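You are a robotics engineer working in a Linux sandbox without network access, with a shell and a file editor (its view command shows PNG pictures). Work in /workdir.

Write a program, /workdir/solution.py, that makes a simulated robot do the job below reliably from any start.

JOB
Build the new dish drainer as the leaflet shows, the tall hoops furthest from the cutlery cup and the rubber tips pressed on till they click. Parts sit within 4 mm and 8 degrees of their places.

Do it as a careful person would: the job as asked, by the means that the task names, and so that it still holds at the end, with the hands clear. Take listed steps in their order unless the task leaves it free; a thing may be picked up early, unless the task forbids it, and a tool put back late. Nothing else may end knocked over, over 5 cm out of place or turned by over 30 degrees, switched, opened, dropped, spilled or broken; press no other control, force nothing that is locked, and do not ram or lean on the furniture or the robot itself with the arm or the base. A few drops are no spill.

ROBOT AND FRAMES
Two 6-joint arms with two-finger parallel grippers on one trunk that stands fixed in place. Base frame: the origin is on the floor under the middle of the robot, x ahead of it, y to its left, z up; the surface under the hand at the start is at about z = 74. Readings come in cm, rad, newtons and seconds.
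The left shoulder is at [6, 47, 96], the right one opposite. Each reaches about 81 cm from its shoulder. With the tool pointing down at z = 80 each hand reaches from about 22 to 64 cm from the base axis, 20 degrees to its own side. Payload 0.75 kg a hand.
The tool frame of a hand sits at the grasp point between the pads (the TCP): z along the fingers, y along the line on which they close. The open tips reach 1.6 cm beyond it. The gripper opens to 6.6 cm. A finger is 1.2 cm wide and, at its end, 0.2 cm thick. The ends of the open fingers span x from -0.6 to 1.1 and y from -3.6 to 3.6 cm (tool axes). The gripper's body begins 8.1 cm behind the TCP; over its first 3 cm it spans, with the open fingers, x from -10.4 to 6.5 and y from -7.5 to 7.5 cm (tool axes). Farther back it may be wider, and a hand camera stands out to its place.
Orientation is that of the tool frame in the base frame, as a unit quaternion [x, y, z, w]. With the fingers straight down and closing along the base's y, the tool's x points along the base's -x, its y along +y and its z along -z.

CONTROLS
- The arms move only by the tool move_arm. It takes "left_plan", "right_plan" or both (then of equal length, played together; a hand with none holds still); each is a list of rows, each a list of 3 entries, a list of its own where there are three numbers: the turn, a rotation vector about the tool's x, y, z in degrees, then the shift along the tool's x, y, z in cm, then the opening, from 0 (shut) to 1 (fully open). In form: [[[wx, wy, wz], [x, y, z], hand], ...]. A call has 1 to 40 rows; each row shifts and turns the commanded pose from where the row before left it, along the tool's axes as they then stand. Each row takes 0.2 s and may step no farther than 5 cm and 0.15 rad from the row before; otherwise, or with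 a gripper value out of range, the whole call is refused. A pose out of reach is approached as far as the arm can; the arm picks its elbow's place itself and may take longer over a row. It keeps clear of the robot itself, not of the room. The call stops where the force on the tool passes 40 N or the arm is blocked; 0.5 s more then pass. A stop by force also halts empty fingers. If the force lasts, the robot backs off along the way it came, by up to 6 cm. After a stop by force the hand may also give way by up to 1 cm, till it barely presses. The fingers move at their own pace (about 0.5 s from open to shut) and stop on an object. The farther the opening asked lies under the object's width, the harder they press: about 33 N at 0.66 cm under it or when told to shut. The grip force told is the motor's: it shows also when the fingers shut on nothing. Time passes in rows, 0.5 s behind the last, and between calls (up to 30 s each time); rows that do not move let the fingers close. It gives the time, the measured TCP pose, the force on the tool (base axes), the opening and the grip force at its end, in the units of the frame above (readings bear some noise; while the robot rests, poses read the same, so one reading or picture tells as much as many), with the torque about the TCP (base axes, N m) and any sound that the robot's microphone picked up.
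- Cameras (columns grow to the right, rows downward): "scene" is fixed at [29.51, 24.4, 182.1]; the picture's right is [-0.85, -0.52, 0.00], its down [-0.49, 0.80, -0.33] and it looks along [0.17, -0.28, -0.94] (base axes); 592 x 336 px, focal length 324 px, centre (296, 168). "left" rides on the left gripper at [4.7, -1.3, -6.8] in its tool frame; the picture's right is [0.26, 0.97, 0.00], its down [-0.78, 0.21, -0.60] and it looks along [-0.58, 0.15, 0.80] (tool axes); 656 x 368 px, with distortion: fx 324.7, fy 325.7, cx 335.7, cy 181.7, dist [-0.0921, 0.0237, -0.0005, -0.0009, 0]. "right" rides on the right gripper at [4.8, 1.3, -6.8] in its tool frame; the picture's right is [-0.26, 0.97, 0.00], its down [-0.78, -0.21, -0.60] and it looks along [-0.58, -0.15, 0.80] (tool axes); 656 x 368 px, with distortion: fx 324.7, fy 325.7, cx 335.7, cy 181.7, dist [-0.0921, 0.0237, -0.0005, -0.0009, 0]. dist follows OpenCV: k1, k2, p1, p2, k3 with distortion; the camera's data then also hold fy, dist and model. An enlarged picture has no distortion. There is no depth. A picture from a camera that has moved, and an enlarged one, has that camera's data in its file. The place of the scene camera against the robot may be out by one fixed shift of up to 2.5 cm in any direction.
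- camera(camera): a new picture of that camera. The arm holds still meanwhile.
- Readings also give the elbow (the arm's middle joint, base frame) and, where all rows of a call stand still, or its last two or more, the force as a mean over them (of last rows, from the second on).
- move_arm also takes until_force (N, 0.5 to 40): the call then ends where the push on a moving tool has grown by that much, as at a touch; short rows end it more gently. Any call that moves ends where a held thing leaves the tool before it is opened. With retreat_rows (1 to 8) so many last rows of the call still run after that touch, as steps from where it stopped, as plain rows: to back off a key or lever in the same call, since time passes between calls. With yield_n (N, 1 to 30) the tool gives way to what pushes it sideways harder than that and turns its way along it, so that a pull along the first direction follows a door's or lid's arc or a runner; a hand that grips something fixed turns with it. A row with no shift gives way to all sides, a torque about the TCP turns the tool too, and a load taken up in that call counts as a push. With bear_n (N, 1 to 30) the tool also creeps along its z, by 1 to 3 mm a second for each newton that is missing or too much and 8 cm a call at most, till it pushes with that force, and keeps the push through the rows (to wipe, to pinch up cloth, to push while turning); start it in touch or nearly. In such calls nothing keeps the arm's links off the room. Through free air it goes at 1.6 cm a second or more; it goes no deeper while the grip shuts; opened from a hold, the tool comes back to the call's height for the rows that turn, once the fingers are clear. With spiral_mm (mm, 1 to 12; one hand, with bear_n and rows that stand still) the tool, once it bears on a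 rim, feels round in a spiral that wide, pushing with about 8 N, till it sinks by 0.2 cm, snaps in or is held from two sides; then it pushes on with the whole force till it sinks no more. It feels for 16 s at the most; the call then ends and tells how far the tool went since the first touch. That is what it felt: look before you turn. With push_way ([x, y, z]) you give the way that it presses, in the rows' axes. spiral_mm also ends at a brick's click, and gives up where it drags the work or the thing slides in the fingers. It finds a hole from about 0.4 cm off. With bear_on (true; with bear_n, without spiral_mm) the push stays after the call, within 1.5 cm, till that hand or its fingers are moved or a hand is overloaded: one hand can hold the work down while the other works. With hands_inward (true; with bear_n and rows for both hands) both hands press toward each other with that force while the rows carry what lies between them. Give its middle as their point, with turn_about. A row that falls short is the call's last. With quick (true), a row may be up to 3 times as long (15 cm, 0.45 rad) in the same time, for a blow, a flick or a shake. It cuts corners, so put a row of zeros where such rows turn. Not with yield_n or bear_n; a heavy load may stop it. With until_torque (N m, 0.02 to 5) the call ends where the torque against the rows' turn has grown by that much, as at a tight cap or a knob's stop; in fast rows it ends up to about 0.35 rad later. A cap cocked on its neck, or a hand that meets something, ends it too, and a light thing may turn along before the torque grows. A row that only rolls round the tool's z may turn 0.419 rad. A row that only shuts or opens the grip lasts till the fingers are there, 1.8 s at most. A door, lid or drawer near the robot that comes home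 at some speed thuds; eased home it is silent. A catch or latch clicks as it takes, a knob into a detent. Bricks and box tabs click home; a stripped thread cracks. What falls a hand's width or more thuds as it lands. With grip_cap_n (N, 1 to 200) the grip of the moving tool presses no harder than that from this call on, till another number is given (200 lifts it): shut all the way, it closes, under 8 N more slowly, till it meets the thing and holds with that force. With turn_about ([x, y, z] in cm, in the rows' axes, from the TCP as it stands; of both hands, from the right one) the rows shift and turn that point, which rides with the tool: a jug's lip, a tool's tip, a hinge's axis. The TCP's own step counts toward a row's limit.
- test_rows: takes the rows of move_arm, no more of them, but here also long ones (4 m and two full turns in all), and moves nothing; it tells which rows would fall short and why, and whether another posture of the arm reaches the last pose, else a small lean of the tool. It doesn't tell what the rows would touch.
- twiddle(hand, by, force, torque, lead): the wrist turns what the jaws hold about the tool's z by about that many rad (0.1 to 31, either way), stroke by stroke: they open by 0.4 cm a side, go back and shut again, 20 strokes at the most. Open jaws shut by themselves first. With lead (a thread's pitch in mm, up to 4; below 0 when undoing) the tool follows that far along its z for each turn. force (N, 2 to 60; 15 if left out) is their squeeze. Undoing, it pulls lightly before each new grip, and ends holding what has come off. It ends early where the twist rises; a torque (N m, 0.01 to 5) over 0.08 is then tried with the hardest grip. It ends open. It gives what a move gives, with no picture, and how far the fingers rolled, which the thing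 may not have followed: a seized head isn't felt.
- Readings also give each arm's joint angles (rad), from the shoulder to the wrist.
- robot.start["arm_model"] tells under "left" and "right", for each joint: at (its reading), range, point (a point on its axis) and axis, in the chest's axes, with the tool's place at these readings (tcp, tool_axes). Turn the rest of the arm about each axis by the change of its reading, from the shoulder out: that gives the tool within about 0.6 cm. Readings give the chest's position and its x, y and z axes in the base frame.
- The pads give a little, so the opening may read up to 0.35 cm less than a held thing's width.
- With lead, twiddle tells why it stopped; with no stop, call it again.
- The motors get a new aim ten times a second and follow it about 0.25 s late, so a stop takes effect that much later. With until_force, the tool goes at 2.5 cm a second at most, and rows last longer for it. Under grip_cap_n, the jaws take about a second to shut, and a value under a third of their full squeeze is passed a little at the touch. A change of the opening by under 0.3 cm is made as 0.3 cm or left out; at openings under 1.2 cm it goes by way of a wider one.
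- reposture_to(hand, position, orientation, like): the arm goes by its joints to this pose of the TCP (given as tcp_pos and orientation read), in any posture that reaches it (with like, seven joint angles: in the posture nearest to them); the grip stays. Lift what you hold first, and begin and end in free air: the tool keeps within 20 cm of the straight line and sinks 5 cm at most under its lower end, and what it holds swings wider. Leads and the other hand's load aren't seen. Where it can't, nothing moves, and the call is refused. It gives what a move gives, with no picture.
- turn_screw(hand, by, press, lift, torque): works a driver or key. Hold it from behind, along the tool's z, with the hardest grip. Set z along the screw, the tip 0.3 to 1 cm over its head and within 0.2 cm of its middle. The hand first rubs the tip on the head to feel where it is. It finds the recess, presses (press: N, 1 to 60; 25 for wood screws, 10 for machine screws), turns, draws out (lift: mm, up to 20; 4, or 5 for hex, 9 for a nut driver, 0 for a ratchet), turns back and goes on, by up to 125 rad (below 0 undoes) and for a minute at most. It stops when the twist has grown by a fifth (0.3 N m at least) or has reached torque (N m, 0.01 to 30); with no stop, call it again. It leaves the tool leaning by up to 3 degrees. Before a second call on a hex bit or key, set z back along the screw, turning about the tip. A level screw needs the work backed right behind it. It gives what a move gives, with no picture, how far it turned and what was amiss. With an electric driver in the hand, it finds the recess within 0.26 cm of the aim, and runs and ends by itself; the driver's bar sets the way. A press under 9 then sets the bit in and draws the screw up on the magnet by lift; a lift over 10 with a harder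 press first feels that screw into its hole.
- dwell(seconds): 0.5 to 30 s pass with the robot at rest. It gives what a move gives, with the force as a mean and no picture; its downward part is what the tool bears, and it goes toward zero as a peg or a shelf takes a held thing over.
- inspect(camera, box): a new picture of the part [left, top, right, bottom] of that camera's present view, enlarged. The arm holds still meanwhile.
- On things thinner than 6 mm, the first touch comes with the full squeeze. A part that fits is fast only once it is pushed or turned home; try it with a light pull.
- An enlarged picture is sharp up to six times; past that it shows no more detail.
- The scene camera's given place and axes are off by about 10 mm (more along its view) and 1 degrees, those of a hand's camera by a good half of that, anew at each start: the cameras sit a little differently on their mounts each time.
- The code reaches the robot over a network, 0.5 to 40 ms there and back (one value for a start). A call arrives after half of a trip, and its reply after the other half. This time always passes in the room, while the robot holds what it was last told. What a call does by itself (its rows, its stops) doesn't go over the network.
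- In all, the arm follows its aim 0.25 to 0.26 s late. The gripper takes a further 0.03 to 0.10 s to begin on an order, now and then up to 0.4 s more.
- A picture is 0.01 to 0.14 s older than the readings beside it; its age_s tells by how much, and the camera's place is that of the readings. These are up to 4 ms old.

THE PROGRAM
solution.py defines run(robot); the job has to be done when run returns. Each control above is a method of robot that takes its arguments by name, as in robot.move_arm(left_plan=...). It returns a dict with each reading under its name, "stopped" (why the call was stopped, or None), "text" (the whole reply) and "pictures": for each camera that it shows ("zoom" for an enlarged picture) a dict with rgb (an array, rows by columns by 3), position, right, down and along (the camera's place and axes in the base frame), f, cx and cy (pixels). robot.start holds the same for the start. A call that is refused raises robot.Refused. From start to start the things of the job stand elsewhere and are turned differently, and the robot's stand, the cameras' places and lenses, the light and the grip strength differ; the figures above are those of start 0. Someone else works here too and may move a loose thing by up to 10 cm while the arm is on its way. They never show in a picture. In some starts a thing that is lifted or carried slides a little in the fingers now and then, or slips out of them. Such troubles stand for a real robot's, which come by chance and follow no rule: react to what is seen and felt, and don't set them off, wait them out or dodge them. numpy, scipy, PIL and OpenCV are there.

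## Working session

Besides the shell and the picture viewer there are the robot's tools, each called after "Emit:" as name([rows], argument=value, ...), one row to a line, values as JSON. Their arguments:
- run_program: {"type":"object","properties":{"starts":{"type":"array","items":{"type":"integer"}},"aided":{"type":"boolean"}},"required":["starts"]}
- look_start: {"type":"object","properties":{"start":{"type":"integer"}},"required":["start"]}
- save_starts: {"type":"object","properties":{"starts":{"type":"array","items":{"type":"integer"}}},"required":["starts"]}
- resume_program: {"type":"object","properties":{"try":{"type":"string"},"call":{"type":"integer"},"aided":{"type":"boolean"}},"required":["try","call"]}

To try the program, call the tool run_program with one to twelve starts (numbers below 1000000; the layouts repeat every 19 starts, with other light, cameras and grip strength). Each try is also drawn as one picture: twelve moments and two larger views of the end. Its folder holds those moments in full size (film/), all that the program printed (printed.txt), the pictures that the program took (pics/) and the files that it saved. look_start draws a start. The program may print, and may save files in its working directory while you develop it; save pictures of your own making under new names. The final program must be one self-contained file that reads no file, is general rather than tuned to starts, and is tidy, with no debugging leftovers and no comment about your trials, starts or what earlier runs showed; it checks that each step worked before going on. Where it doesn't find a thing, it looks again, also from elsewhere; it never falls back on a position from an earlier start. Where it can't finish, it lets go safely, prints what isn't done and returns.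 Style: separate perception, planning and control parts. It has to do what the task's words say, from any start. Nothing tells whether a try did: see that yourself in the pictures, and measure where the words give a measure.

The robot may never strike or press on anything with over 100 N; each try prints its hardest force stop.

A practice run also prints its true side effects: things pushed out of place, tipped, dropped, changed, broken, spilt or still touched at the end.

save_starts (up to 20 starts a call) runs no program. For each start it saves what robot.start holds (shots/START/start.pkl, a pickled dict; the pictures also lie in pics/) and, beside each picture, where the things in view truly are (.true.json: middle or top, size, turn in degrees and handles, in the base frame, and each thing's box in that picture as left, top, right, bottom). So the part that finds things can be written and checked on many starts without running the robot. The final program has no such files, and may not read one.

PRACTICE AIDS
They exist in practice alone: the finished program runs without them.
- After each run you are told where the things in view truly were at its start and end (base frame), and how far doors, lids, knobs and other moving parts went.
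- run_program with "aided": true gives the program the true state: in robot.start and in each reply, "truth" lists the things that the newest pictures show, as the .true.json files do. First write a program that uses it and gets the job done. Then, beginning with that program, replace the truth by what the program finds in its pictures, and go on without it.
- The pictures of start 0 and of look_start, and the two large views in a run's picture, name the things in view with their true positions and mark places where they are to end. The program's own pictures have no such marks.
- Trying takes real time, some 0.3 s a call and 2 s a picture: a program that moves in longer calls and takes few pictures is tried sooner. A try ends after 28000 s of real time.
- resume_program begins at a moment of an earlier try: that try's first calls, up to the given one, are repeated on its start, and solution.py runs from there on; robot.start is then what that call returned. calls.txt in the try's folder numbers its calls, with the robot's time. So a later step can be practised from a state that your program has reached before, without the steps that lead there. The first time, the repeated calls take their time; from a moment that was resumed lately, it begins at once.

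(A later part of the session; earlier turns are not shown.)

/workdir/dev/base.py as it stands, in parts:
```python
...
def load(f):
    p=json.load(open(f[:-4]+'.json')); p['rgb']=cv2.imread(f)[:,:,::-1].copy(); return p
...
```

```bash
cd /workdir; cat src/00_head.py src/10_geometry.py src/20_kit.py src/30_kinematics.py
```

```text
"""Builds the dish drainer with two arms, in the order of its leaflet.

Lengths are in cm and angles in rad; poses are 4 x 4 matrices in the base frame.
"""
import itertools

import cv2
import numpy as np
from scipy import ndimage
from scipy.optimize import least_squares
from scipy.spatial import cKDTree
from scipy.spatial.transform import Rotation

HANDS = ("left", "right")
OTHER = {"left": "right", "right": "left"}
SIDE = {"left": -1, "right": 1}
X, Y, Z = np.eye(3)


class Trouble(Exception):
    """A step did not come out as it should."""
# ======================================================================================
# Geometry
# ======================================================================================
def pose(rotation=None, position=None):
    result = np.eye(4)
    if rotation is not None:
        result[:3, :3] = rotation
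    if position is not None:
        result[:3, 3] = position
    return result


def inverse(frame):
    return pose(frame[:3, :3].T, -frame[:3, :3].T @ frame[:3, 3])


def apply(frame, points):
    return np.asarray(points, float) @ frame[:3, :3].T + frame[:3, 3]


def shifted(frame, shift):
    return pose(frame[:3, :3], frame[:3, 3] + shift)


def rotation(vector):
    return cv2.Rodrigues(np.asarray(vector, float))[0]


def rotation_vector(matrix):
    return Rotation.from_matrix(matrix).as_rotvec()


def rot_x(angle):
    c, s = np.cos(angle), np.sin(angle)
    return np.array([[1.0, 0, 0], [0, c, -s], [0, s, c]])


def rot_y(angle):
    c, s = np.cos(angle), np.sin(angle)
    return np.array([[c, 0, s], [0, 1.0, 0], [-s, 0, c]])


def rot_z(angle):
    c, s = np.cos(angle), np.sin(angle)
    return np.array([[c, -s, 0], [s, c, 0], [0, 0, 1.0]])


def unit(vector):
    vector = np.asarray(vector, float)
    return vector / np.maximum(np.linalg.norm(vector, axis=-1, keepdims=True), 1e-12)


def cross(a, b):
    return np.array([a[1] * b[2] - a[2] * b[1], a[2] * b[0] - a[0] * b[2], a[0] * b[1] - a[1] * b[0]])


def axes(z_axis, y_axis):
    """The rotation with this z axis and a y axis as near to the given one as can be."""
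    z_axis = unit(z_axis)
    y_axis = unit(y_axis - z_axis * np.dot(y_axis, z_axis))
    return np.column_stack([cross(y_axis, z_axis), y_axis, z_axis])


def nudged(frame, step):
    """The frame turned by step[:3] and shifted by step[3:6], both in its own axes."""
    return frame @ pose(rotation(step[:3]), step[3:6])


def between(start, end, share):
    turn = rotation_vector(start[:3, :3].T @ end[:3, :3])
    return pose(start[:3, :3] @ rotation(turn * share), start[:3, 3] + (end[:3, 3] - start[:3, 3]) * share)


def gap(a, b):
    """Distance and angle between two poses."""
    cosine = (np.trace(a[:3, :3].T @ b[:3, :3]) - 1) / 2
    return np.linalg.norm(a[:3, 3] - b[:3, 3]), np.arccos(np.clip(cosine, -1, 1))


def heading(frame):
    return np.arctan2(frame[1, 0], frame[0, 0])


def lean(frame):
    return np.arccos(np.clip(frame[2, 2], -1, 1))


def wrapped(angle, period=2 * np.pi):
    return (angle + period / 2) % period - period / 2


def bearing(azimuth, tilt):
    """The direction that leans by tilt from straight down toward this azimuth."""
    return np.array([np.cos(azimuth) * np.sin(tilt), np.sin(azimuth) * np.sin(tilt), -np.cos(tilt)])
# ======================================================================================
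# The kit
# ======================================================================================
TABLE_Z = 74.0
HOOP_PITCH, HOOP_SPAN, HANDLE_SPAN = 2.6, 9.0, 11.0
SOCKETS = np.array(
    [[-12.5 + HOOP_PITCH * i, -4.0 + s * HOOP_SPAN / 2, 2.9, 0.335, 0.7] for i in range(8) for s in (-1, 1)]
    + [[16.0 * end, s * HANDLE_SPAN / 2, 2.9, 0.335, 0.7] for end in (-1, 1) for s in (-1, 1)]
    + [[-10.98 + 7.495 * i, 8.18, 3.0, 0.75, 1.1] for i in range(3)])
# ======================================================================================
# Kinematics
# ======================================================================================
class Chain:
    """One arm's six joints: as the motors read them, and as they truly stand."""

    # How far the true arm may differ from the told one: joint offsets, shift and tilt of the base,
    # lengths of the upper arm and the forearm, and sag of four joints.
    SPREAD = np.r_[np.radians([2.0, 0.5, 0.5, 5.0, 1.5, 5.0]), [0.2] * 3, [0.002] * 2, [0.1] * 2, [0.005] * 4]

    def __init__(self, hand, start):
        model = start["arm_model"][hand]
        used = [0, 1, 3, 4, 5, 6]
        points = np.array(model["point"])
        upper = points[3] - points[1]
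        self.side = SIDE[hand]
        self.shoulder = np.round(np.array(start["chest position"]) + points[1], 1)
        self.upper = np.linalg.norm(upper)
        self.crank = np.arctan2(np.hypot(*upper[:2]), upper[2]) - model["at"][1]
        self.fore = round(np.linalg.norm(points[5] - points[3]), 1)
        self.hand = round(np.linalg.norm(model["tcp"] - points[5]), 1)
        self.limits = np.array(model["range"])[used]
        self.limits[2, 0] = self.crank + 0.02
        self.error = np.zeros(len(self.SPREAD))

    def frames(self, q, longer=(0.0, 0.0)):
        """Upper arm, forearm, wrist and tool frames at these angles; each has its z along the link."""
        s = self.side
        base = rot_z(s * q[0])
        upper = base @ rot_y(q[1] + self.crank)
        fore = base @ rot_y(q[1] + q[2])
        rolled = fore @ rot_z(s * q[3])
        wrist = rolled @ rot_y(q[4])
        elbow_at = self.shoulder + upper[:, 2] * (self.upper + longer[0])
        wrist_at = elbow_at + fore[:, 2] * (self.fore + longer[1])
        return (pose(upper, self.shoulder), pose(rolled, elbow_at), pose(wrist, wrist_at),
                pose(wrist @ rot_z(s * q[5]), wrist_at + wrist[:, 2] * self.hand))

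    def forward(self, q):
        return self.frames(q)[3]

    def solve(self, tool):
        """The elbow-up angles that give this tool pose, or None if it is too far."""
        s = self.side
        wrist = tool[:3, 3] - self.hand * tool[:3, 2] - self.shoulder
        reach = np.hypot(wrist[0], wrist[1])
        cosine = (reach ** 2 + wrist[2] ** 2 - self.upper ** 2 - self.fore ** 2) / (2 * self.upper * self.fore)
        if abs(cosine) > 1:
            return None
        bend = np.arccos(cosine)
        rise = np.arctan2(reach, wrist[2]) - np.arctan2(self.fore * np.sin(bend), self.upper + self.fore * cosine)
        azimuth = np.arctan2(wrist[1], wrist[0])
        m = (rot_z(azimuth) @ rot_y(rise + bend)).T @ tool[:3, :3]
        return np.array([s * azimuth, rise - self.crank, bend + self.crank, s * np.arctan2(m[1, 2], m[0, 2]),
                         np.arccos(np.clip(m[2, 2], -1, 1)), s * np.arctan2(m[2, 1], -m[2, 0])])

    def jacobian(self, q):
        """Shift (rows 0 to 2) and turn (rows 3 to 5) of the tool for each joint, in base axes."""
        upper, fore, wrist, tool = self.frames(q)
        joints = [(self.side * Z, upper), (upper[:3, 1], upper), (upper[:3, 1], fore),
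                  (self.side * fore[:3, 2], wrist), (wrist[:3, 1], wrist), (self.side * wrist[:3, 2], wrist)]
        return np.array([np.r_[cross(axis, tool[:3, 3] - at[:3, 3]), axis] for axis, at in joints]).T

    def room(self, q):
        """How far these readings stay from the joints' stops and from stretched postures."""
        return min(np.min(q - self.limits[:, 0]), np.min(self.limits[:, 1] - q), q[2] - self.crank - 0.15, q[4] - 0.2)

    def tool(self, q):
        """The true tool pose at these readings."""
        error = self.error
        s, c = np.sin(q[1] + q[2]), np.cos(q[1] + q[2])
        hand = np.sin(q[4]) * np.cos(q[3]) * c + np.cos(q[4]) * s
        load = [np.sin(q[1] + self.crank) + 0.7 * s + 0.15 * hand, s + 0.2 * hand,
                -np.sin(q[4]) * np.sin(q[3]) * s, np.cos(q[4]) * np.cos(q[3]) * s + np.sin(q[4]) * c]
        tool = self.frames(q + error[:6] + np.r_[0, error[13:] * load, 0], error[11:13])[3]
        tilt = rot_x(error[9]) @ rot_y(error[10])
        return pose(tilt @ tool[:3, :3], tilt @ (tool[:3, 3] - self.shoulder) + self.shoulder + error[6:9])

    def reach(self, tool, room=0.0):
        """Readings at which the tool has this pose to a few millimetres, or None."""
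        q = self.solve(tool)
        if q is None:
            return None
        q = q - self.error[:6]
        q[5] = wrapped(q[5])
        return q if self.room(q) >= room else None

    def exact(self, tool, q):
        """The readings near q at which the tool truly has this pose."""
        for _ in range(3):
            at = self.tool(q)
            miss = np.r_[tool[:3, 3] - at[:3, 3], rotation_vector(tool[:3, :3] @ at[:3, :3].T)]
            q = q + np.linalg.solve(self.jacobian(q + self.error[:6]), miss)
        return q
```

```bash
cd /workdir; cat src/40_view.py src/42_calib.py; cat /tmp/f.py
```

```text
# ======================================================================================
# Perception: pictures and cameras
# ======================================================================================
class View:
    """A picture with its lens, and the joint readings of the hand that took it."""

    def __init__(self, picture, hand, q):
        self.hand, self.q = hand, q
        self.rgb = np.asarray(picture["rgb"])
        self.gray = self.rgb.astype(np.float32).mean(axis=2)
        self.size = np.array(self.gray.shape[::-1])
        self.focal = np.array([picture["f"], picture.get("fy") or picture["f"]], float)
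        self.centre = np.array([picture["cx"], picture["cy"]]) - 0.5
        self.dist = None if picture.get("dist") is None else np.array(picture["dist"], float)
        self.pose = None

    def project(self, points, camera=None):
        """Pixels of these points; those beside or behind the camera land far outside."""
        camera = self.pose if camera is None else camera
        local = (np.asarray(points, float) - camera[:3, 3]) @ camera[:3, :3]
        depth = np.maximum(local[..., 2], 1e-3)
        x, y = local[..., 0] / depth, local[..., 1] / depth
        if self.dist is not None:
            k1, k2, p1, p2, _ = self.dist
            r = np.minimum(x * x + y * y, 3.0)
            scale = 1 + k1 * r + k2 * r * r
            x, y = (x * (scale + 2 * p1 * np.clip(y, -2, 2)) + p2 * (r + 2 * np.minimum(x * x, 3)),
                    y * (scale + 2 * p2 * np.clip(x, -2, 2)) + p1 * (r + 2 * np.minimum(y * y, 3)))
        return np.clip(np.stack([x, y], axis=-1) * self.focal + self.centre, -9999, 9999)

    def inside(self, pixels, border=0.0):
        return np.all((pixels >= border) & (pixels <= self.size - 1 - border), axis=-1)


def sample(image, pixels):
    """The image's values at these pixels."""
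    flat = pixels.reshape(-1, 2).astype(np.float32)
    padded = np.zeros((-(-max(len(flat), 1) // 1024) * 1024, 2), np.float32)
    padded[:len(flat)] = flat
    values = cv2.remap(image, padded.reshape(-1, 1024, 2), None, cv2.INTER_LINEAR, borderMode=cv2.BORDER_REPLICATE)
    return values.reshape((-1,) + image.shape[2:])[:len(flat)].reshape(pixels.shape[:-1] + image.shape[2:])


def camera_pose(picture):
    u, _, v = np.linalg.svd(np.column_stack([picture["right"], picture["down"], picture["along"]]))
    return pose(u @ v, picture["position"])


def tool_reading(reply, hand):
    return pose(Rotation.from_quat(reply[hand + "_orientation"]).as_matrix(), reply[hand + "_tcp_pos"])


def joint_reading(reply, hand, chain):
    """The joint angles, sharpened by the finer reading of the tool's pose."""
    q = np.delete(reply[hand + "_joint angles"], 2)
    told, at = tool_reading(reply, hand), chain.forward(q)
    miss = np.r_[told[:3, 3] - at[:3, 3], rotation_vector(told[:3, :3] @ at[:3, :3].T)]
    weight = np.array([1 / 0.012] * 3 + [1 / 0.0008] * 3)
    rows = np.vstack([chain.jacobian(q) * weight[:, None], np.eye(6) / 0.0007])
    return q + np.linalg.lstsq(rows, np.r_[miss * weight, np.zeros(6)], rcond=None)[0]


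class HandCamera:
    """Takes the pictures of one hand's camera and knows how it sits on the tool."""

    def __init__(self, robot, hand, chain):
        self.robot, self.hand, self.chain = robot, hand, chain
        picture = robot.start["pictures"][hand]
        q = joint_reading(robot.start, hand, chain)
        self.told_mount = inverse(chain.forward(q)) @ camera_pose(picture)
        self.error = np.zeros(6)
        self.lens = View(picture, hand, q)

    @property
    def mount(self):
        return nudged(self.told_mount, self.error)

    def place(self, view):
        view.pose = self.chain.tool(view.q) @ self.mount
        return view

    def _view(self, picture):
        q = self.chain.solve(camera_pose(picture) @ inverse(self.told_mount))
        return self.place(View(picture, self.hand, q))

    def whole(self):
        return self._view(self.robot.camera(camera=self.hand)["pictures"][self.hand])

    def zoom(self, points, q, margin=8.0):
        """An enlarged picture that takes in these points, with the arm at readings q."""
        size = self.lens.size
        pixels = np.clip(self.lens.project(points, self.chain.tool(q) @ self.mount), 0, size)
        low, high = pixels.min(axis=0) - margin, pixels.max(axis=0) + margin
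        span = size * np.clip(np.max((high - low) / size), 1 / 6, 1)
        corner = np.clip((low + high - span) / 2, 0, size - span)
        box = [int(round(value)) for value in np.r_[corner, corner + span]]
        return self._view(self.robot.inspect(camera=self.hand, box=box)["pictures"]["zoom"])

    def aimed(self, target, distance, direction, up, pixel=(330, 80)):
        """The tool pose from which target shows at this pixel, seen along direction, the camera on its up side."""
        mount = self.mount
        ray = mount[:3, :3] @ unit(np.r_[(pixel - self.lens.centre) / self.lens.focal, 1])
        turn = axes(direction, cross(direction, up)) @ axes(ray, cross(ray, X)).T
        return pose(turn, target - distance * unit(direction) - turn @ mount[:3, 3])
# ======================================================================================
# Perception: the deck's sockets, and the calibration of the arms on them
# ======================================================================================
def find_rings(view, height, middle, reach=32.0):
    """Places and pixels of light rings round dark holes on the level plane at this height."""
    step = 0.1
    xs, ys = np.meshgrid(np.arange(-reach, reach, step) + middle[0], np.arange(-reach, reach, step) + middle[1])
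    pixels = view.project(np.stack([xs, ys, np.full_like(xs, height)], axis=-1)).astype(np.float32)
    image = cv2.GaussianBlur(np.log(cv2.remap(view.gray, pixels, None, cv2.INTER_LINEAR) + 10), (0, 0), 0.7)
    response = np.zeros_like(image)
    for hole, wall in np.unique(SOCKETS[:, 3:], axis=0) / step:
        def around(radius):
            moves = [np.float32([[1, 0, radius * np.cos(a)], [0, 1, radius * np.sin(a)]])
                     for a in np.arange(10) * np.pi / 5]
            return np.array([cv2.warpAffine(image, m, image.shape[::-1]) for m in moves])
        rim = around((hole + wall) / 2)
        rise = rim - around(hole / 2)
        least = rise.min(axis=0)
        response = np.maximum(response, np.where(least > 0.03, (least + rise.mean(axis=0)) / 2 - rim.std(axis=0), 0))
    peaks = (response == cv2.dilate(response, np.ones((13, 13), np.uint8))) & (response > 0.12)
    peaks &= view.inside(pixels, 3)
    best = np.argsort(-response[peaks])[:60]
    return np.c_[xs[peaks], ys[peaks]][best], pixels[peaks][best].astype(float)


def fit_pattern(model, places, everything):
    """Where all points of the pattern lie if those in model lie at places, allowing for a slight perspective."""
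    ones, zeros = np.c_[model, np.ones(len(model))], np.zeros((len(model), 3))
    middle = places.mean(axis=0)
    x, y = (places - middle).T
    rows = np.vstack([np.c_[ones, zeros, -model * x[:, None]], np.c_[zeros, ones, -model * y[:, None]],
                      np.c_[np.zeros((2, 6)), np.eye(2) * 20]])
    warp = np.r_[np.linalg.lstsq(rows, np.r_[x, y, 0, 0], rcond=None)[0], 1].reshape(3, 3)
    mapped = np.c_[everything, np.ones(len(everything))] @ warp.T
    return mapped[:, :2] / mapped[:, 2:] + middle


def match_sockets(places):
    """Indices of the sockets and of their rings under the best placing of the deck's pattern, or None."""
    model = SOCKETS[:, :2]
    if len(places) < 8:
        return None
    tree, found, tried = cKDTree(places), [], set()
    steps = places[None] - places[:, None]
    for a, b in zip(*np.nonzero(abs(np.linalg.norm(steps, axis=2) / HOOP_PITCH - 1) < 0.25)):
        along = steps[a, b] / HOOP_PITCH
        miss, c = tree.query(places[a] + np.array([-along[1], along[0]]) * HOOP_SPAN)
        if miss > 2.2:
            continue
        for first in range(0, 14, 2):
            guess = (model - model[first]) @ np.array([along, steps[a, c] / HOOP_SPAN]) + places[a]
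            for tolerance in (0.7, 0.8, 0.6, 0.35):
                miss, ring = tree.query(guess)
                socket = np.nonzero(miss < tolerance)[0]
                ring = ring[socket]
                key = (tolerance, tuple(socket), tuple(ring))
                if len(set(ring)) < max(5, len(ring)) or np.ptp(model[socket, 1]) < 5 or key in tried:
                    break
                tried.add(key)
                guess = fit_pattern(model[socket], places[ring], model)
            else:
                found.append((len(socket) + np.sum(socket >= 16), socket, ring))
    if not found:
        return None
    score, socket, ring = max(found, key=lambda entry: entry[0])
    pairs = set(zip(socket, ring))
    rival = max([entry[0] for entry in found if len(pairs & set(zip(*entry[1:]))) < 3], default=0)
    return (socket, ring) if len(socket) >= 9 and score >= rival + 2 else None


def camera_from_points(view, guess, points, pixels):
    def misses(step):
        return np.r_[(view.project(points, nudged(guess, step)) - pixels).ravel(), step * 0.01]
    return nudged(guess, least_squares(misses, np.zeros(6), method="lm").x)


def socket_centres(view, camera, which):
    """Sub-pixel centres of those of these sockets that show a clean hole; camera is in the deck's frame."""
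    angles = np.arange(20) * np.pi / 10
    ways = np.c_[np.cos(angles), np.sin(angles), np.zeros(20)]
    basis = np.c_[ways[:, :2], np.ones(20)]
    offsets = np.linspace(-0.2, 0.2, 21)
    image = cv2.GaussianBlur(view.gray, (0, 0), 0.6)
    kept, centres = [], []
    for index in which:
        centre, radius = SOCKETS[index, :3].copy(), SOCKETS[index, 3]
        for _ in range(3):
            pixels = view.project(centre + (radius + offsets)[None, :, None] * ways[:, None], camera)
            slope = ndimage.gaussian_filter1d(sample(image, pixels), 1.0, axis=1, order=1, mode="nearest")
            weight = np.maximum(slope - 0.5 * slope.max(axis=1, keepdims=True), 0) + 1e-9
            edge = weight @ offsets / weight.sum(axis=1)
            fit = np.linalg.lstsq(basis, edge, rcond=None)[0]
            centre[:2] += fit[:2]
        clean = np.std(edge - basis @ fit) < 0.035 and abs(fit[2]) < 0.07 and slope.max(axis=1).min() > 0.4
        if clean and view.inside(pixels).all():
            kept.append(index)
            centres.append(view.project(centre, camera))
    return np.array(kept, int), np.array(centres).reshape(-1, 2)


class Sighting:
    """A camera's pose against the deck, and how sure each of its directions is."""

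    def __init__(self, view, guess, points, pixels):
        self.hand, self.q, self.stay = view.hand, view.q, 0
        camera = camera_from_points(view, guess, points, pixels)
        at = view.project(points, camera)
        noise = 0.15 + 0.08 * view.focal[0] / 325
        slope = np.array([(view.project(points, nudged(camera, step)) - at).ravel() / 1e-5 / noise
                          for step in np.eye(6) * 1e-5]).T
        spread = np.linalg.inv(slope.T @ slope) + np.diag([0.0004 ** 2] * 3 + [0.01 ** 2] * 3)
        self.back, self.weight = inverse(camera), np.linalg.cholesky(np.linalg.inv(spread)).T

    def miss(self, camera):
        m = self.back @ camera
        return self.weight @ [(m[2, 1] - m[1, 2]) / 2, (m[0, 2] - m[2, 0]) / 2, (m[1, 0] - m[0, 1]) / 2, *m[:3, 3]]


class Calibration:
    """Joint offsets, camera mounts and the deck's pose, fitted to all sightings of the deck's sockets."""

    MOUNT_SPREAD = np.r_[np.radians([0.6] * 3), [0.5] * 3]

    def __init__(self, cameras):
        self.cameras = cameras
        self.sightings = []
        self.stays = []
        self.table = TABLE_Z

    @property
    def deck(self):
        x, y, turn = self.stays[-1]
        return pose(rot_z(turn), [x, y, self.table])

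    def count(self, hand):
        return sum(seen.hand == hand for seen in self.sightings)

    def add(self, view, middle):
        """Finds the sockets in a picture and fits anew. Tells whether they were found."""
        places, pixels = find_rings(view, self.table + SOCKETS[0, 2], middle)
        pairs = match_sockets(places)
        if pairs is None:
            return False
        sockets, rings = pairs
        flat = cv2.estimateAffinePartial2D(SOCKETS[sockets, :2], places[rings], method=cv2.LMEDS)[0]
        stay = np.array([flat[0, 2], flat[1, 2], np.arctan2(flat[1, 0], flat[0, 0])])
        guess = inverse(pose(rot_z(stay[2]), [stay[0], stay[1], self.table])) @ view.pose
        camera = camera_from_points(view, guess, SOCKETS[sockets, :3], pixels[rings])
        sockets, centres = socket_centres(view, camera, range(len(SOCKETS)))
        if len(sockets) < 6 or gap(guess, camera)[1] > 0.3:
            return False
        seen = Sighting(view, camera, SOCKETS[sockets, :3], centres)
        before, stays = self._pack(), list(self.stays)
        self.sightings.append(seen)
        for option in ([stays] if stays else []) + [stays + [stay]]:
            self._unpack(before)
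            self.stays, seen.stay = option, len(option) - 1
            if self._fit() < 6:
                return True
        self.sightings.pop()
        self._unpack(before)
        return False

    def _pack(self):
        arms = [np.r_[camera.chain.error / Chain.SPREAD, camera.error / self.MOUNT_SPREAD]
                for camera in self.cameras.values()]
        return np.concatenate(arms + [[(self.table - TABLE_Z) / 0.3]] + self.stays)

    def _unpack(self, values):
        size = len(Chain.SPREAD) + 6
        for k, camera in enumerate(self.cameras.values()):
            camera.chain.error = values[size * k:size * k + size - 6] * Chain.SPREAD
            camera.error = values[size * k + size - 6:size * k + size] * self.MOUNT_SPREAD
        self.table = TABLE_Z + values[2 * size] * 0.3
        self.stays = list(values[2 * size + 1:].reshape(-1, 3))

    def _relative(self, values):
        """Each sighting's camera pose in the deck's frame."""
        self._unpack(values)
        mounts = {hand: camera.mount for hand, camera in self.cameras.items()}
        decks = [inverse(pose(rot_z(turn), [x, y, self.table])) for x, y, turn in self.stays]
        return [decks[seen.stay] @ self.cameras[seen.hand].chain.tool(seen.q) @ mounts[seen.hand]
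                for seen in self.sightings]

    def _fit(self):
        """Fits all unknowns and gives the miss of the worst fitting picture, in units of its noise."""
        values = self._pack()
        bound = len(values) - 3 * len(self.stays)

        def residuals(at):
            misses = [seen.miss(camera) for seen, camera in zip(self.sightings, self._relative(at))]
            return np.concatenate(misses + [at[:bound]])

        for _ in range(5):
            at = residuals(values)
            slope = np.array([(residuals(values + step) - at) / 1e-5 for step in np.eye(len(values)) * 1e-5]).T
            step = np.linalg.lstsq(slope, -at, rcond=1e-9)[0]
            values = values + step
            if np.abs(slope @ step).max() < 0.3:
                break
        at = residuals(values)
        return max(np.abs(at[bound * -1:]).max() * 1.2, np.linalg.norm(at[:-bound].reshape(-1, 6), axis=1).max(initial=0))
import sys,pickle,time; sys.path.insert(0,'/workdir/dev')
from core import *
np.set_printoptions(precision=2,suppress=True,linewidth=200)
class R: pass
for st in(5,3):
    r=R(); r.start=pickle.load(open(f'shots/{st}/start.pkl','rb'))
    cams={h:HandCamera(r,h,Chain(h,r.start)) for h in HANDS}
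    print(vars(cams['left'].chain))
    C=Calibration(cams)
    items=[i for i in pickle.load(open(f'runs/006_start{st}/items.pkl','rb')) if i['box'] is None]
    order=[items[k+o] for k in range(30) for o in(0,30)]
    for n,it in enumerate(order[:60]):
        t=time.time(); v=cams[it['cam']]._view(it['pic']); ok=C.add(v,[45,0])
        if n%20==19 or not ok: print(n,ok,len(C.sightings[-1][1]) if ok else '',len(C.stays),round(time.time()-t,2),C.stays[-1:],round(C.table,2),[np.degrees(c.chain.error[:6]) for c in cams.values()])
    print(C._fit())
    for c in cams.values(): print('E',c.chain.error[6:]/Chain.SPREAD[6:])
    print('M',np.array([np.linalg.norm(s.miss(c)) for s,c in zip(C.sightings,C._relative(C._pack()))]).round(1).tolist(),[s.stay for s in C.sightings])
```

```bash
cd /workdir; sed -i "s/len(C.sightings\[-1\]\[1\]) if ok else '',//" /tmp/f.py; python build.py; time python /tmp/f.py; cat dev/base.py; cat build.py; ls runs
```

```text
{'side': -1, 'shoulder': array([ 6., 47., 96.]), 'upper': np.float64(30.587301286645086), 'crank': np.float64(0.1959505863500176), 'fore': np.float64(30.0), 'hand': np.float64(20.0), 'limits': array([[-3.05,  3.05],
       [-1.82,  1.22],
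       [ 0.22,  3.11],
       [-3.05,  3.05],
       [-1.83,  2.2 ],
       [-3.05,  3.05]]), 'error': array([0., 0., 0., 0., 0., 0., 0., 0., 0., 0., 0., 0., 0., 0., 0., 0., 0.])}
8 False 1 0.12 [array([41.  , -2.89, -1.59])] 74.18 [array([ 0.47, -0.27,  0.37, -1.74, -0.37,  1.31]), array([ 1.41,  0.29, -0.12, -3.69, -0.65, -4.07])]
14 False 1 0.1 [array([41.11, -2.96, -1.59])] 74.09 [array([ 0.41, -0.1 ,  0.28, -1.71, -0.33,  1.43]), array([ 1.27,  0.25,  0.14, -3.72, -0.7 , -4.21])]
19 True 1 0.32 [array([41.1 , -2.93, -1.59])] 74.05 [array([ 0.41, -0.11,  0.29, -1.71, -0.34,  1.4 ]), array([ 1.35,  0.08,  0.21, -3.73, -0.72, -4.14])]
37 False 1 0.19 [array([41.06, -2.89, -1.59])] 74.06 [array([ 0.42, -0.06,  0.27, -1.71, -0.34,  1.42]), array([ 1.4 ,  0.08,  0.08, -3.71, -0.67, -4.07])]
39 True 1 0.46 [array([41.05, -2.89, -1.59])] 74.05 [array([ 0.42, -0.05,  0.28, -1.71, -0.34,  1.43]), array([ 1.41,  0.09,  0.06, -3.71, -0.68, -4.05])]
59 True 1 0.6 [array([41.06, -2.89, -1.59])] 74.04 [array([ 0.41, -0.04,  0.28, -1.72, -0.35,  1.42]), array([ 1.39,  0.16,  0.01, -3.71, -0.69, -4.05])]
4.320071550851722
E [ 0.03 -1.32  0.12  2.21 -3.6  -0.18 -0.14  0.16 -0.2  -0.34 -0.14]
E [-0.03  1.32 -0.22 -2.45 -1.15 -0.33 -0.4  -0.09 -0.59  0.04 -0.06]
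M [1.9, 1.4, 1.6, 1.6, 2.0, 1.2, 1.7, 1.5, 1.8, 1.2, 2.1, 2.5, 2.6, 2.2, 1.4, 2.5, 1.4, 1.5, 1.5, 1.4, 1.4, 1.8, 2.0, 1.9, 1.9, 1.1, 1.0, 1.2, 1.5, 2.9, 1.6, 1.5, 2.1, 1.8, 1.8, 1.5, 1.6, 2.6, 1.9, 1.3, 1.2, 1.3, 2.3, 2.4, 1.6, 2.7, 1.8, 2.2, 2.0, 1.5, 1.2, 1.7, 1.3, 1.2, 1.4, 1.5, 2.3] [0, 0, 0, 0, 0, 0, 0, 0, 0, 0, 0, 0, 0, 0, 0, 0, 0, 0, 0, 0, 0, 0, 0, 0, 0, 0, 0, 0, 0, 0, 0, 0, 0, 0, 0, 0, 0, 0, 0, 0, 0, 0, 0, 0, 0, 0, 0, 0, 0, 0, 0, 0, 0, 0, 0, 0, 0]
{'side': -1, 'shoulder': array([ 6., 47., 96.]), 'upper': np.float64(30.583502088544407), 'crank': np.float64(0.1961749128778268), 'fore': np.float64(30.0), 'hand': np.float64(20.0), 'limits': array([[-3.05,  3.05],
       [-1.82,  1.22],
       [ 0.22,  3.11],
       [-3.05,  3.05],
       [-1.83,  2.2 ],
       [-3.05,  3.05]]), 'error': array([0., 0., 0., 0., 0., 0., 0., 0., 0., 0., 0., 0., 0., 0., 0., 0., 0.])}
19 True 1 0.3 [array([43.83, -4.98, -1.65])] 73.96 [array([-1.68,  0.35,  0.01,  5.57, -0.55,  1.89]), array([ 0.86,  0.34, -0.22, -3.18,  0.76, -0.01])]
39 False 1 0.12 [array([43.83, -4.94, -1.65])] 73.96 [array([-1.69,  0.23,  0.11,  5.57, -0.59,  1.95]), array([ 0.91,  0.36, -0.21, -3.16,  0.76, -0.02])]
43 False 1 0.17 [array([43.82, -4.94, -1.65])] 73.95 [array([-1.69,  0.22,  0.14,  5.57, -0.59,  1.97]), array([ 0.91,  0.36, -0.21, -3.16,  0.76, -0.02])]
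54 False 1 0.12 [array([43.84, -4.91, -1.65])] 73.96 [array([-1.7 ,  0.2 ,  0.19,  5.58, -0.59,  1.97]), array([ 0.93,  0.3 , -0.26, -3.16,  0.76, -0.01])]
import numpy as np, pickle, time, cv2
from scipy.spatial.transform import Rotation as Rot
np.set_printoptions(precision=3,suppress=True,linewidth=200)
def pose(R=None,p=None):
    T=np.eye(4)
    if R is not None: T[:3,:3]=R
    if p is not None: T[:3,3]=p
    return T
def inv(T):
    return pose(T[:3,:3].T,-T[:3,:3].T@T[:3,3])
def rot(v): return Rot.from_rotvec(v).as_matrix()
def rotvec(R): return Rot.from_matrix(R).as_rotvec()
def unit(v): v=np.asarray(v,float); return v/np.linalg.norm(v)
def tool(z,y):
    z=unit(z); y=np.asarray(y,float); y=unit(y-z*(y@z)); return np.column_stack([np.cross(y,z),y,z])
DOWN=tool([0,0,-1],[0,1,0])
def cam_pose(p):
    R=np.column_stack([p['right'],p['down'],p['along']]); u,_,v=np.linalg.svd(R); return pose(u@v,p['position'])
class Log:
    def __init__(s,robot):
        s.robot=robot; s.last=robot.start; s.items=[]
        s.cmd={h:s.meas(h) for h in('left','right')}; s.grip={'left':1,'right':1}
    def meas(s,h): return pose(Rot.from_quat(s.last[h+'_orientation']).as_matrix(),s.last[h+'_tcp_pos'])
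    def rows(s,h,T,step=4,turn=0.12,n=None):
        A=s.cmd[h]; w=rotvec(A[:3,:3].T@T[:3,:3]); d=T[:3,3]-A[:3,3]
        n=n or max(1,int(np.ceil(max(np.linalg.norm(d)/step,np.linalg.norm(w)/turn))))
        rows=[]
        for i in range(n):
            R=A[:3,:3]@rot(w*i/n)
            rows.append([np.degrees(w/n).tolist(),(R.T@d/n).tolist(),s.grip[h]])
        return rows
    def goto(s,h,T,step=4,turn=0.12,**kw):
        rows=s.rows(h,T,step,turn)
        for k in range(0,len(rows),40):
            s.last=s.robot.move_arm(**{h+'_plan':rows[k:k+40]},**kw)
        s.cmd[h]=T.copy(); s.show(h); return s.last
    def show(s,h):
        M=s.meas(h); T=s.cmd[h]; r=s.last
        print(h,r['clock'],'cmd',T[:3,3],'err',M[:3,3]-T[:3,3],np.degrees(rotvec(M[:3,:3]@T[:3,:3].T)),'q',r[h+'_joint angles'],'F',r[h+'_contact_force'],r[h+'_opening'],r['stopped'] or '')
    def hand(s,h,g,**kw):
        s.grip[h]=g; s.last=s.robot.move_arm(**{h+'_plan':[[[0,0,0],[0,0,0],g]]},**kw); s.show(h)
    def pic(s,c,box=None,tag=''):
        r=s.robot.camera(camera=c) if box is None else s.robot.inspect(camera=c,box=list(box))
        p=r['pictures'][c if box is None else 'zoom']
        s.items.append(dict(cam=c,box=box,pic=p,tag=tag,read={k:v for k,v in s.last.items() if k not in('pictures','text')},cmd={h:v.copy() for h,v in s.cmd.items()}))
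        return p
    def save(s): pickle.dump(s.items,open('items.pkl','wb'))
import json
def load(f):
    p=json.load(open(f[:-4]+'.json')); p['rgb']=cv2.imread(f)[:,:,::-1].copy(); return p
def project(p,X,T=None):
    T=cam_pose(p) if T is None else T
    c=(np.asarray(X,float)-T[:3,3])@T[:3,:3]
    x=c[...,0]/c[...,2]; y=c[...,1]/c[...,2]
    if p.get('dist') is not None:
        k1,k2,p1,p2,k3=p['dist']; r=x*x+y*y; s=1+k1*r+k2*r*r+k3*r**3
        x,y=x*s+2*p1*x*y+p2*(r+2*x*x), y*s+p1*(r+2*y*y)+2*p2*x*y
    return np.stack([p['f']*x+p['cx'],p.get('fy',p['f'])*y+p['cy']],-1)
SIDE={'left':-1,'right':1}
L1,A1,L2,L3=np.hypot(30,5.955),np.arctan2(5.955,30),30.0,20.0
LIM=np.array([[-3.054,3.054],[-1.815,1.2217],[.21,3.106],[-3.054,3.054],[-1.83,2.199],[-3.054,3.054]])
def Rz(a): c,s=np.cos(a),np.sin(a); return np.array([[c,-s,0],[s,c,0],[0,0,1.]])
def Ry(a): c,s=np.cos(a),np.sin(a); return np.array([[c,0,s],[0,1.,0],[-s,0,c]])
def Rx(a): c,s=np.cos(a),np.sin(a); return np.array([[1.,0,0],[0,c,-s],[0,s,c]])
def shoulder(h): return np.array([6,-47*SIDE[h],96.])
def fk(h,q):
    s=SIDE[h]; B=Rz(s*q[0]); e=shoulder(h)+B@Ry(q[1]+A1)[:,2]*L1; F=B@Ry(q[1]+q[2]); w=e+F[:,2]*L2
    R=F@Rz(s*q[3])@Ry(q[4])@Rz(s*q[5]); return pose(R,w+R[:,2]*L3)
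def ik(h,T):
    s=SIDE[h]; w=T[:3,3]-L3*T[:3,2]-shoulder(h); r=np.hypot(w[0],w[1]); d=np.hypot(r,w[2])
    c=(d*d-L1*L1-L2*L2)/(2*L1*L2)
    if abs(c)>1: return None
    b=np.arccos(c); up=np.arctan2(r,w[2])-np.arctan2(L2*np.sin(b),L1+L2*np.cos(b))
    az=np.arctan2(w[1],w[0]); M=(Rz(az)@Ry(up+b)).T@T[:3,:3]
    q=np.array([s*az,up-A1,b+A1,s*np.arctan2(M[1,2],M[0,2]),np.arccos(np.clip(M[2,2],-1,1)),s*np.arctan2(M[2,1],-M[2,0])])
    return q if np.all((q>LIM[:,0])&(q<LIM[:,1])) else None
def mount(h):
    s=SIDE[h]; a=unit([-.58,-.15*s,.8]); r=unit([-.26*s,.97,0]); r=unit(r-a*(a@r))
    return pose(np.column_stack([r,np.cross(a,r),a]),[4.75,1.3*s,-6.8])
def look(h,target,dist,direction,up,px=(330,75)):
    """tool pose whose camera sees target at pixel px along direction; the tool's x points toward up"""
    M=mount(h); ray=M[:3,:3]@unit([(px[0]-335.7)/325,(px[1]-181.7)/325,1])
    A=tool(ray,np.cross(ray,[1,0,0])); B=tool(direction,np.cross(direction,up)); R=B@A.T
    return pose(R,np.asarray(target)-dist*unit(direction)-R@M[:3,3])
def jgoto(L,h,T):
    """by joints"""
    qa=ik(h,L.cmd[h]); qb=ik(h,T); assert qa is not None and qb is not None,(qa,qb)
    n=2
    while True:
        Ts=[fk(h,qa+(qb-qa)*i/n) for i in range(n+1)]
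        D=[inv(a)@b for a,b in zip(Ts,Ts[1:])]
        if max(np.linalg.norm(d[:3,3]) for d in D)<4 and max(np.linalg.norm(rotvec(d[:3,:3])) for d in D)<.14: break
        n+=1
    rows=[[np.degrees(rotvec(d[:3,:3])).tolist(),d[:3,3].tolist(),L.grip[h]] for d in D]+[[[0,0,0],[0,0,0],L.grip[h]]]*3
    for k in range(0,len(rows),40): L.last=L.robot.move_arm(**{h+'_plan':rows[k:k+40]})
    L.cmd[h]=T.copy(); L.show(h)
def box_at(p,X,zoom):
    u,v=project(p,X); w,h=656/zoom/2,368/zoom/2
    u=np.clip(u,w,656-w); v=np.clip(v,h,368-h); return [int(round(a)) for a in(u-w,v-h,u+w,v+h)]
import glob, sys
parts=[open(f).read().strip('\n') for f in sorted(glob.glob('/workdir/src/*.py'))]
src='\n\n\n'.join(parts)+'\n'
open('/workdir/dev/core.py','w').write(src)
if len(sys.argv)>1:
    src+='\n\n'+'\n'.join(open(f).read() for f in sys.argv[1:])
open('/workdir/solution.py','w').write(src)
002_start1
003_start1
004_start1
005_start5
006_start3
006_start5
007_start5Traceback (most recent call last):
  File "/tmp/f.py", line 13, in <module>
    t=time.time(); v=cams[it['cam']]._view(it['pic']); ok=C.add(v,[45,0])
                                                          ~~~~~^^^^^^^^^^
  File "/workdir/dev/core.py", line 484, in add
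    seen = Sighting(view, camera, SOCKETS[sockets, :3], centres)
  File "/workdir/dev/core.py", line 444, in __init__
    self.back, self.weight = inverse(camera), np.linalg.cholesky(np.linalg.inv(spread)).T
                                              ~~~~~~~~~~~~~~~~~~^^^^^^^^^^^^^^^^^^^^^^^
    r = gufunc(a, signature=signature)
    raise LinAlgError("Matrix is not positive definite")
numpy.linalg.LinAlgError: Matrix is not positive definite

real	0m37.479s
user	0m45.180s
sys	0m2.879s
```

View /workdir/start0/pics/000_scene.png

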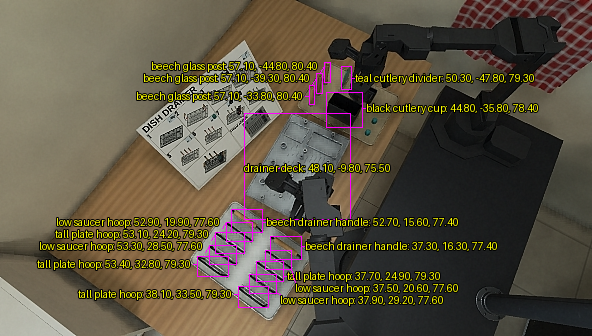

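```bash
cd /workdir; ls runs/006_start5/pics | head -5; ls runs/006_start5/pics | wc -l; python - <<'E'
import pickle,numpy as np
for s in range(19):
    S=pickle.load(open(f'shots/{s}/start.pkl','rb'))
    print(s,S['left_tcp_pos'],S['left_orientation'],S['right_tcp_pos'],S['right_orientation'],S['chest position'])
E
python tile.py view/t.png 2 1 start0/pics/000_left.png start0/pics/000_right.png $(ls runs/006_start5/pics/*.png | sed -n '3p;9p'); cat tile.py; cat runs/006_start5/solution.py 2>/dev/null | head -60; ls runs/006_start5
```

```text
000_left.json
000_left.png
000_right.json
000_right.png
000_scene.json
186
0 [34.64, 6.84, 101.24] [0.003, 1.0, 0.01, -0.007] [39.35, -29.36, 104.19] [-0.002, 1.0, -0.005, -0.009] [-0.01, -0.01, 96.0]
1 [32.36, 14.38, 101.4] [0.002, 1.0, 0.008, -0.006] [27.66, -8.28, 104.82] [-0.002, 1.0, -0.009, -0.005] [0.01, 0.02, 96.01]
2 [35.13, 22.68, 103.59] [0.001, 1.0, 0.007, -0.008] [27.87, -7.44, 105.18] [-0.004, 1.0, -0.01, -0.006] [-0.0, 0.02, 96.0]
3 [38.58, 15.82, 97.95] [0.002, 1.0, 0.007, -0.008] [30.39, -18.05, 107.56] [-0.002, 1.0, -0.008, -0.006] [0.01, 0.02, 96.01]
4 [37.0, 19.54, 101.59] [0.001, 1.0, 0.007, -0.008] [27.08, -10.01, 106.92] [-0.004, 1.0, -0.009, -0.006] [-0.01, 0.0, 96.01]
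5 [33.61, 10.82, 99.57] [0.003, 1.0, 0.008, -0.006] [33.21, -11.85, 101.03] [-0.003, 1.0, -0.009, -0.008] [0.0, -0.01, 96.0]
6 [32.95, 12.71, 98.47] [0.002, 1.0, 0.008, -0.007] [33.35, -11.37, 99.4] [-0.003, 1.0, -0.009, -0.007] [-0.02, -0.0, 96.0]
7 [31.24, 16.72, 104.42] [0.001, 1.0, 0.009, -0.007] [27.86, -7.4, 103.77] [-0.003, 1.0, -0.009, -0.007] [0.01, -0.0, 96.01]
8 [32.43, 14.0, 98.69] [0.002, 1.0, 0.008, -0.007] [42.56, -25.81, 97.74] [-0.001, 1.0, -0.005, -0.009] [-0.0, -0.0, 95.99]
9 [28.25, 6.35, 107.04] [0.003, 1.0, 0.01, -0.006] [38.71, -27.72, 101.1] [-0.003, 1.0, -0.006, -0.01] [0.0, 0.0, 96.01]
10 [27.95, 7.56, 104.83] [0.004, 1.0, 0.009, -0.006] [42.02, -23.64, 98.93] [-0.001, 1.0, -0.006, -0.009] [-0.01, 0.01, 96.0]
11 [36.99, 19.35, 100.84] [0.002, 1.0, 0.007, -0.008] [31.96, -15.01, 104.2] [-0.002, 1.0, -0.009, -0.007] [0.01, -0.01, 96.01]
12 [31.88, 15.42, 105.36] [0.002, 1.0, 0.009, -0.007] [33.32, -11.68, 105.13] [-0.003, 1.0, -0.009, -0.007] [0.0, -0.0, 95.99]
13 [32.33, 14.46, 105.65] [0.002, 1.0, 0.008, -0.006] [32.28, -14.27, 99.39] [-0.003, 1.0, -0.008, -0.006] [-0.01, -0.01, 96.0]
14 [32.85, 13.2, 101.53] [0.001, 1.0, 0.008, -0.006] [32.3, -14.3, 104.54] [-0.003, 1.0, -0.006, -0.006] [0.01, 0.0, 95.99]
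15 [30.77, 17.5, 106.6] [0.001, 1.0, 0.009, -0.007] [32.71, -13.26, 98.84] [-0.002, 1.0, -0.008, -0.005] [0.02, -0.01, 95.99]
16 [28.4, 5.66, 106.35] [0.002, 1.0, 0.01, -0.005] [40.0, -20.1, 99.58] [-0.002, 1.0, -0.007, -0.009] [-0.01, 0.0, 95.99]
17 [34.02, 9.72, 102.08] [0.002, 1.0, 0.011, -0.007] [33.46, -25.12, 102.92] [-0.001, 1.0, -0.006, -0.006] [-0.01, -0.01, 96.0]
18 [30.62, 17.9, 107.9] [0.001, 1.0, 0.008, -0.006] [34.02, -9.13, 98.36] [-0.004, 1.0, -0.008, -0.006] [-0.01, 0.01, 96.0]
import sys, cv2, numpy as np
# usage: tile.py out ncols scale files...
out=sys.argv[1]; n=int(sys.argv[2]); sc=float(sys.argv[3]); fs=sys.argv[4:]
ims=[]
for f in fs:
    im=cv2.imread(f)
    if sc!=1: im=cv2.resize(im,None,fx=sc,fy=sc,interpolation=cv2.INTER_AREA if sc<1 else cv2.INTER_CUBIC)
    cv2.putText(im,f.split('/')[-1][:-4],(3,14),0,0.5,(0,255,255),1)
    ims.append(im)
h=max(i.shape[0] for i in ims); w=max(i.shape[1] for i in ims)
ims=[cv2.copyMakeBorder(i,0,h-i.shape[0],0,w-i.shape[1],0) for i in ims]
while len(ims)%n: ims.append(np.zeros_like(ims[0]))
cv2.imwrite(out,np.vstack([np.hstack(ims[j:j+n]) for j in range(0,len(ims),n)]))
import sys; sys.path.insert(0,'/workdir/dev')
from base import *
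def run(robot):
    L=Log(robot); rng=np.random.default_rng(1)
    deck=[t for t in robot.start['truth'] if t['name']=='drainer deck'][0]
    c=np.array(deck['centre'])
    park={'left':pose(DOWN,[30,30,108]),'right':pose(DOWN,[30,-30,108])}
    for h in park: jgoto(L,h,park[h])
    for h in park:
        k=0
        while k<30:
            tg=c+[rng.uniform(-6,3),rng.uniform(-8,8),1.5]
            az=rng.uniform(-1.7,1.7)+SIDE[h]*.8; tilt=rng.uniform(0,1.0)
            d=np.array([np.cos(az)*np.sin(tilt),np.sin(az)*np.sin(tilt),-np.cos(tilt)])
            a=rng.uniform(-np.pi,np.pi)
            T=look(h,tg,rng.uniform(22,38),d,[np.cos(a),np.sin(a),0.01])
            q=ik(h,T)
            if q is None or T[2,3]<90 or q[1]>1.1 or q[2]<.5 or q[4]<.35 or q[4]>2.0 or abs(q[5])>2.9 or T[0,3]>c[0]+5: continue
            if (T@[-10,0,-8,1])[2]<92: continue
            k+=1
            jgoto(L,h,T); L.pic(h,tag='deck')
            if k%2: L.pic(h,(200,0,460,146),tag='deckzoom')
        jgoto(L,h,park[h])
    L.save()
calls.txt
film
film.png
items.pkl
pics
printed.txt
solution.py
```

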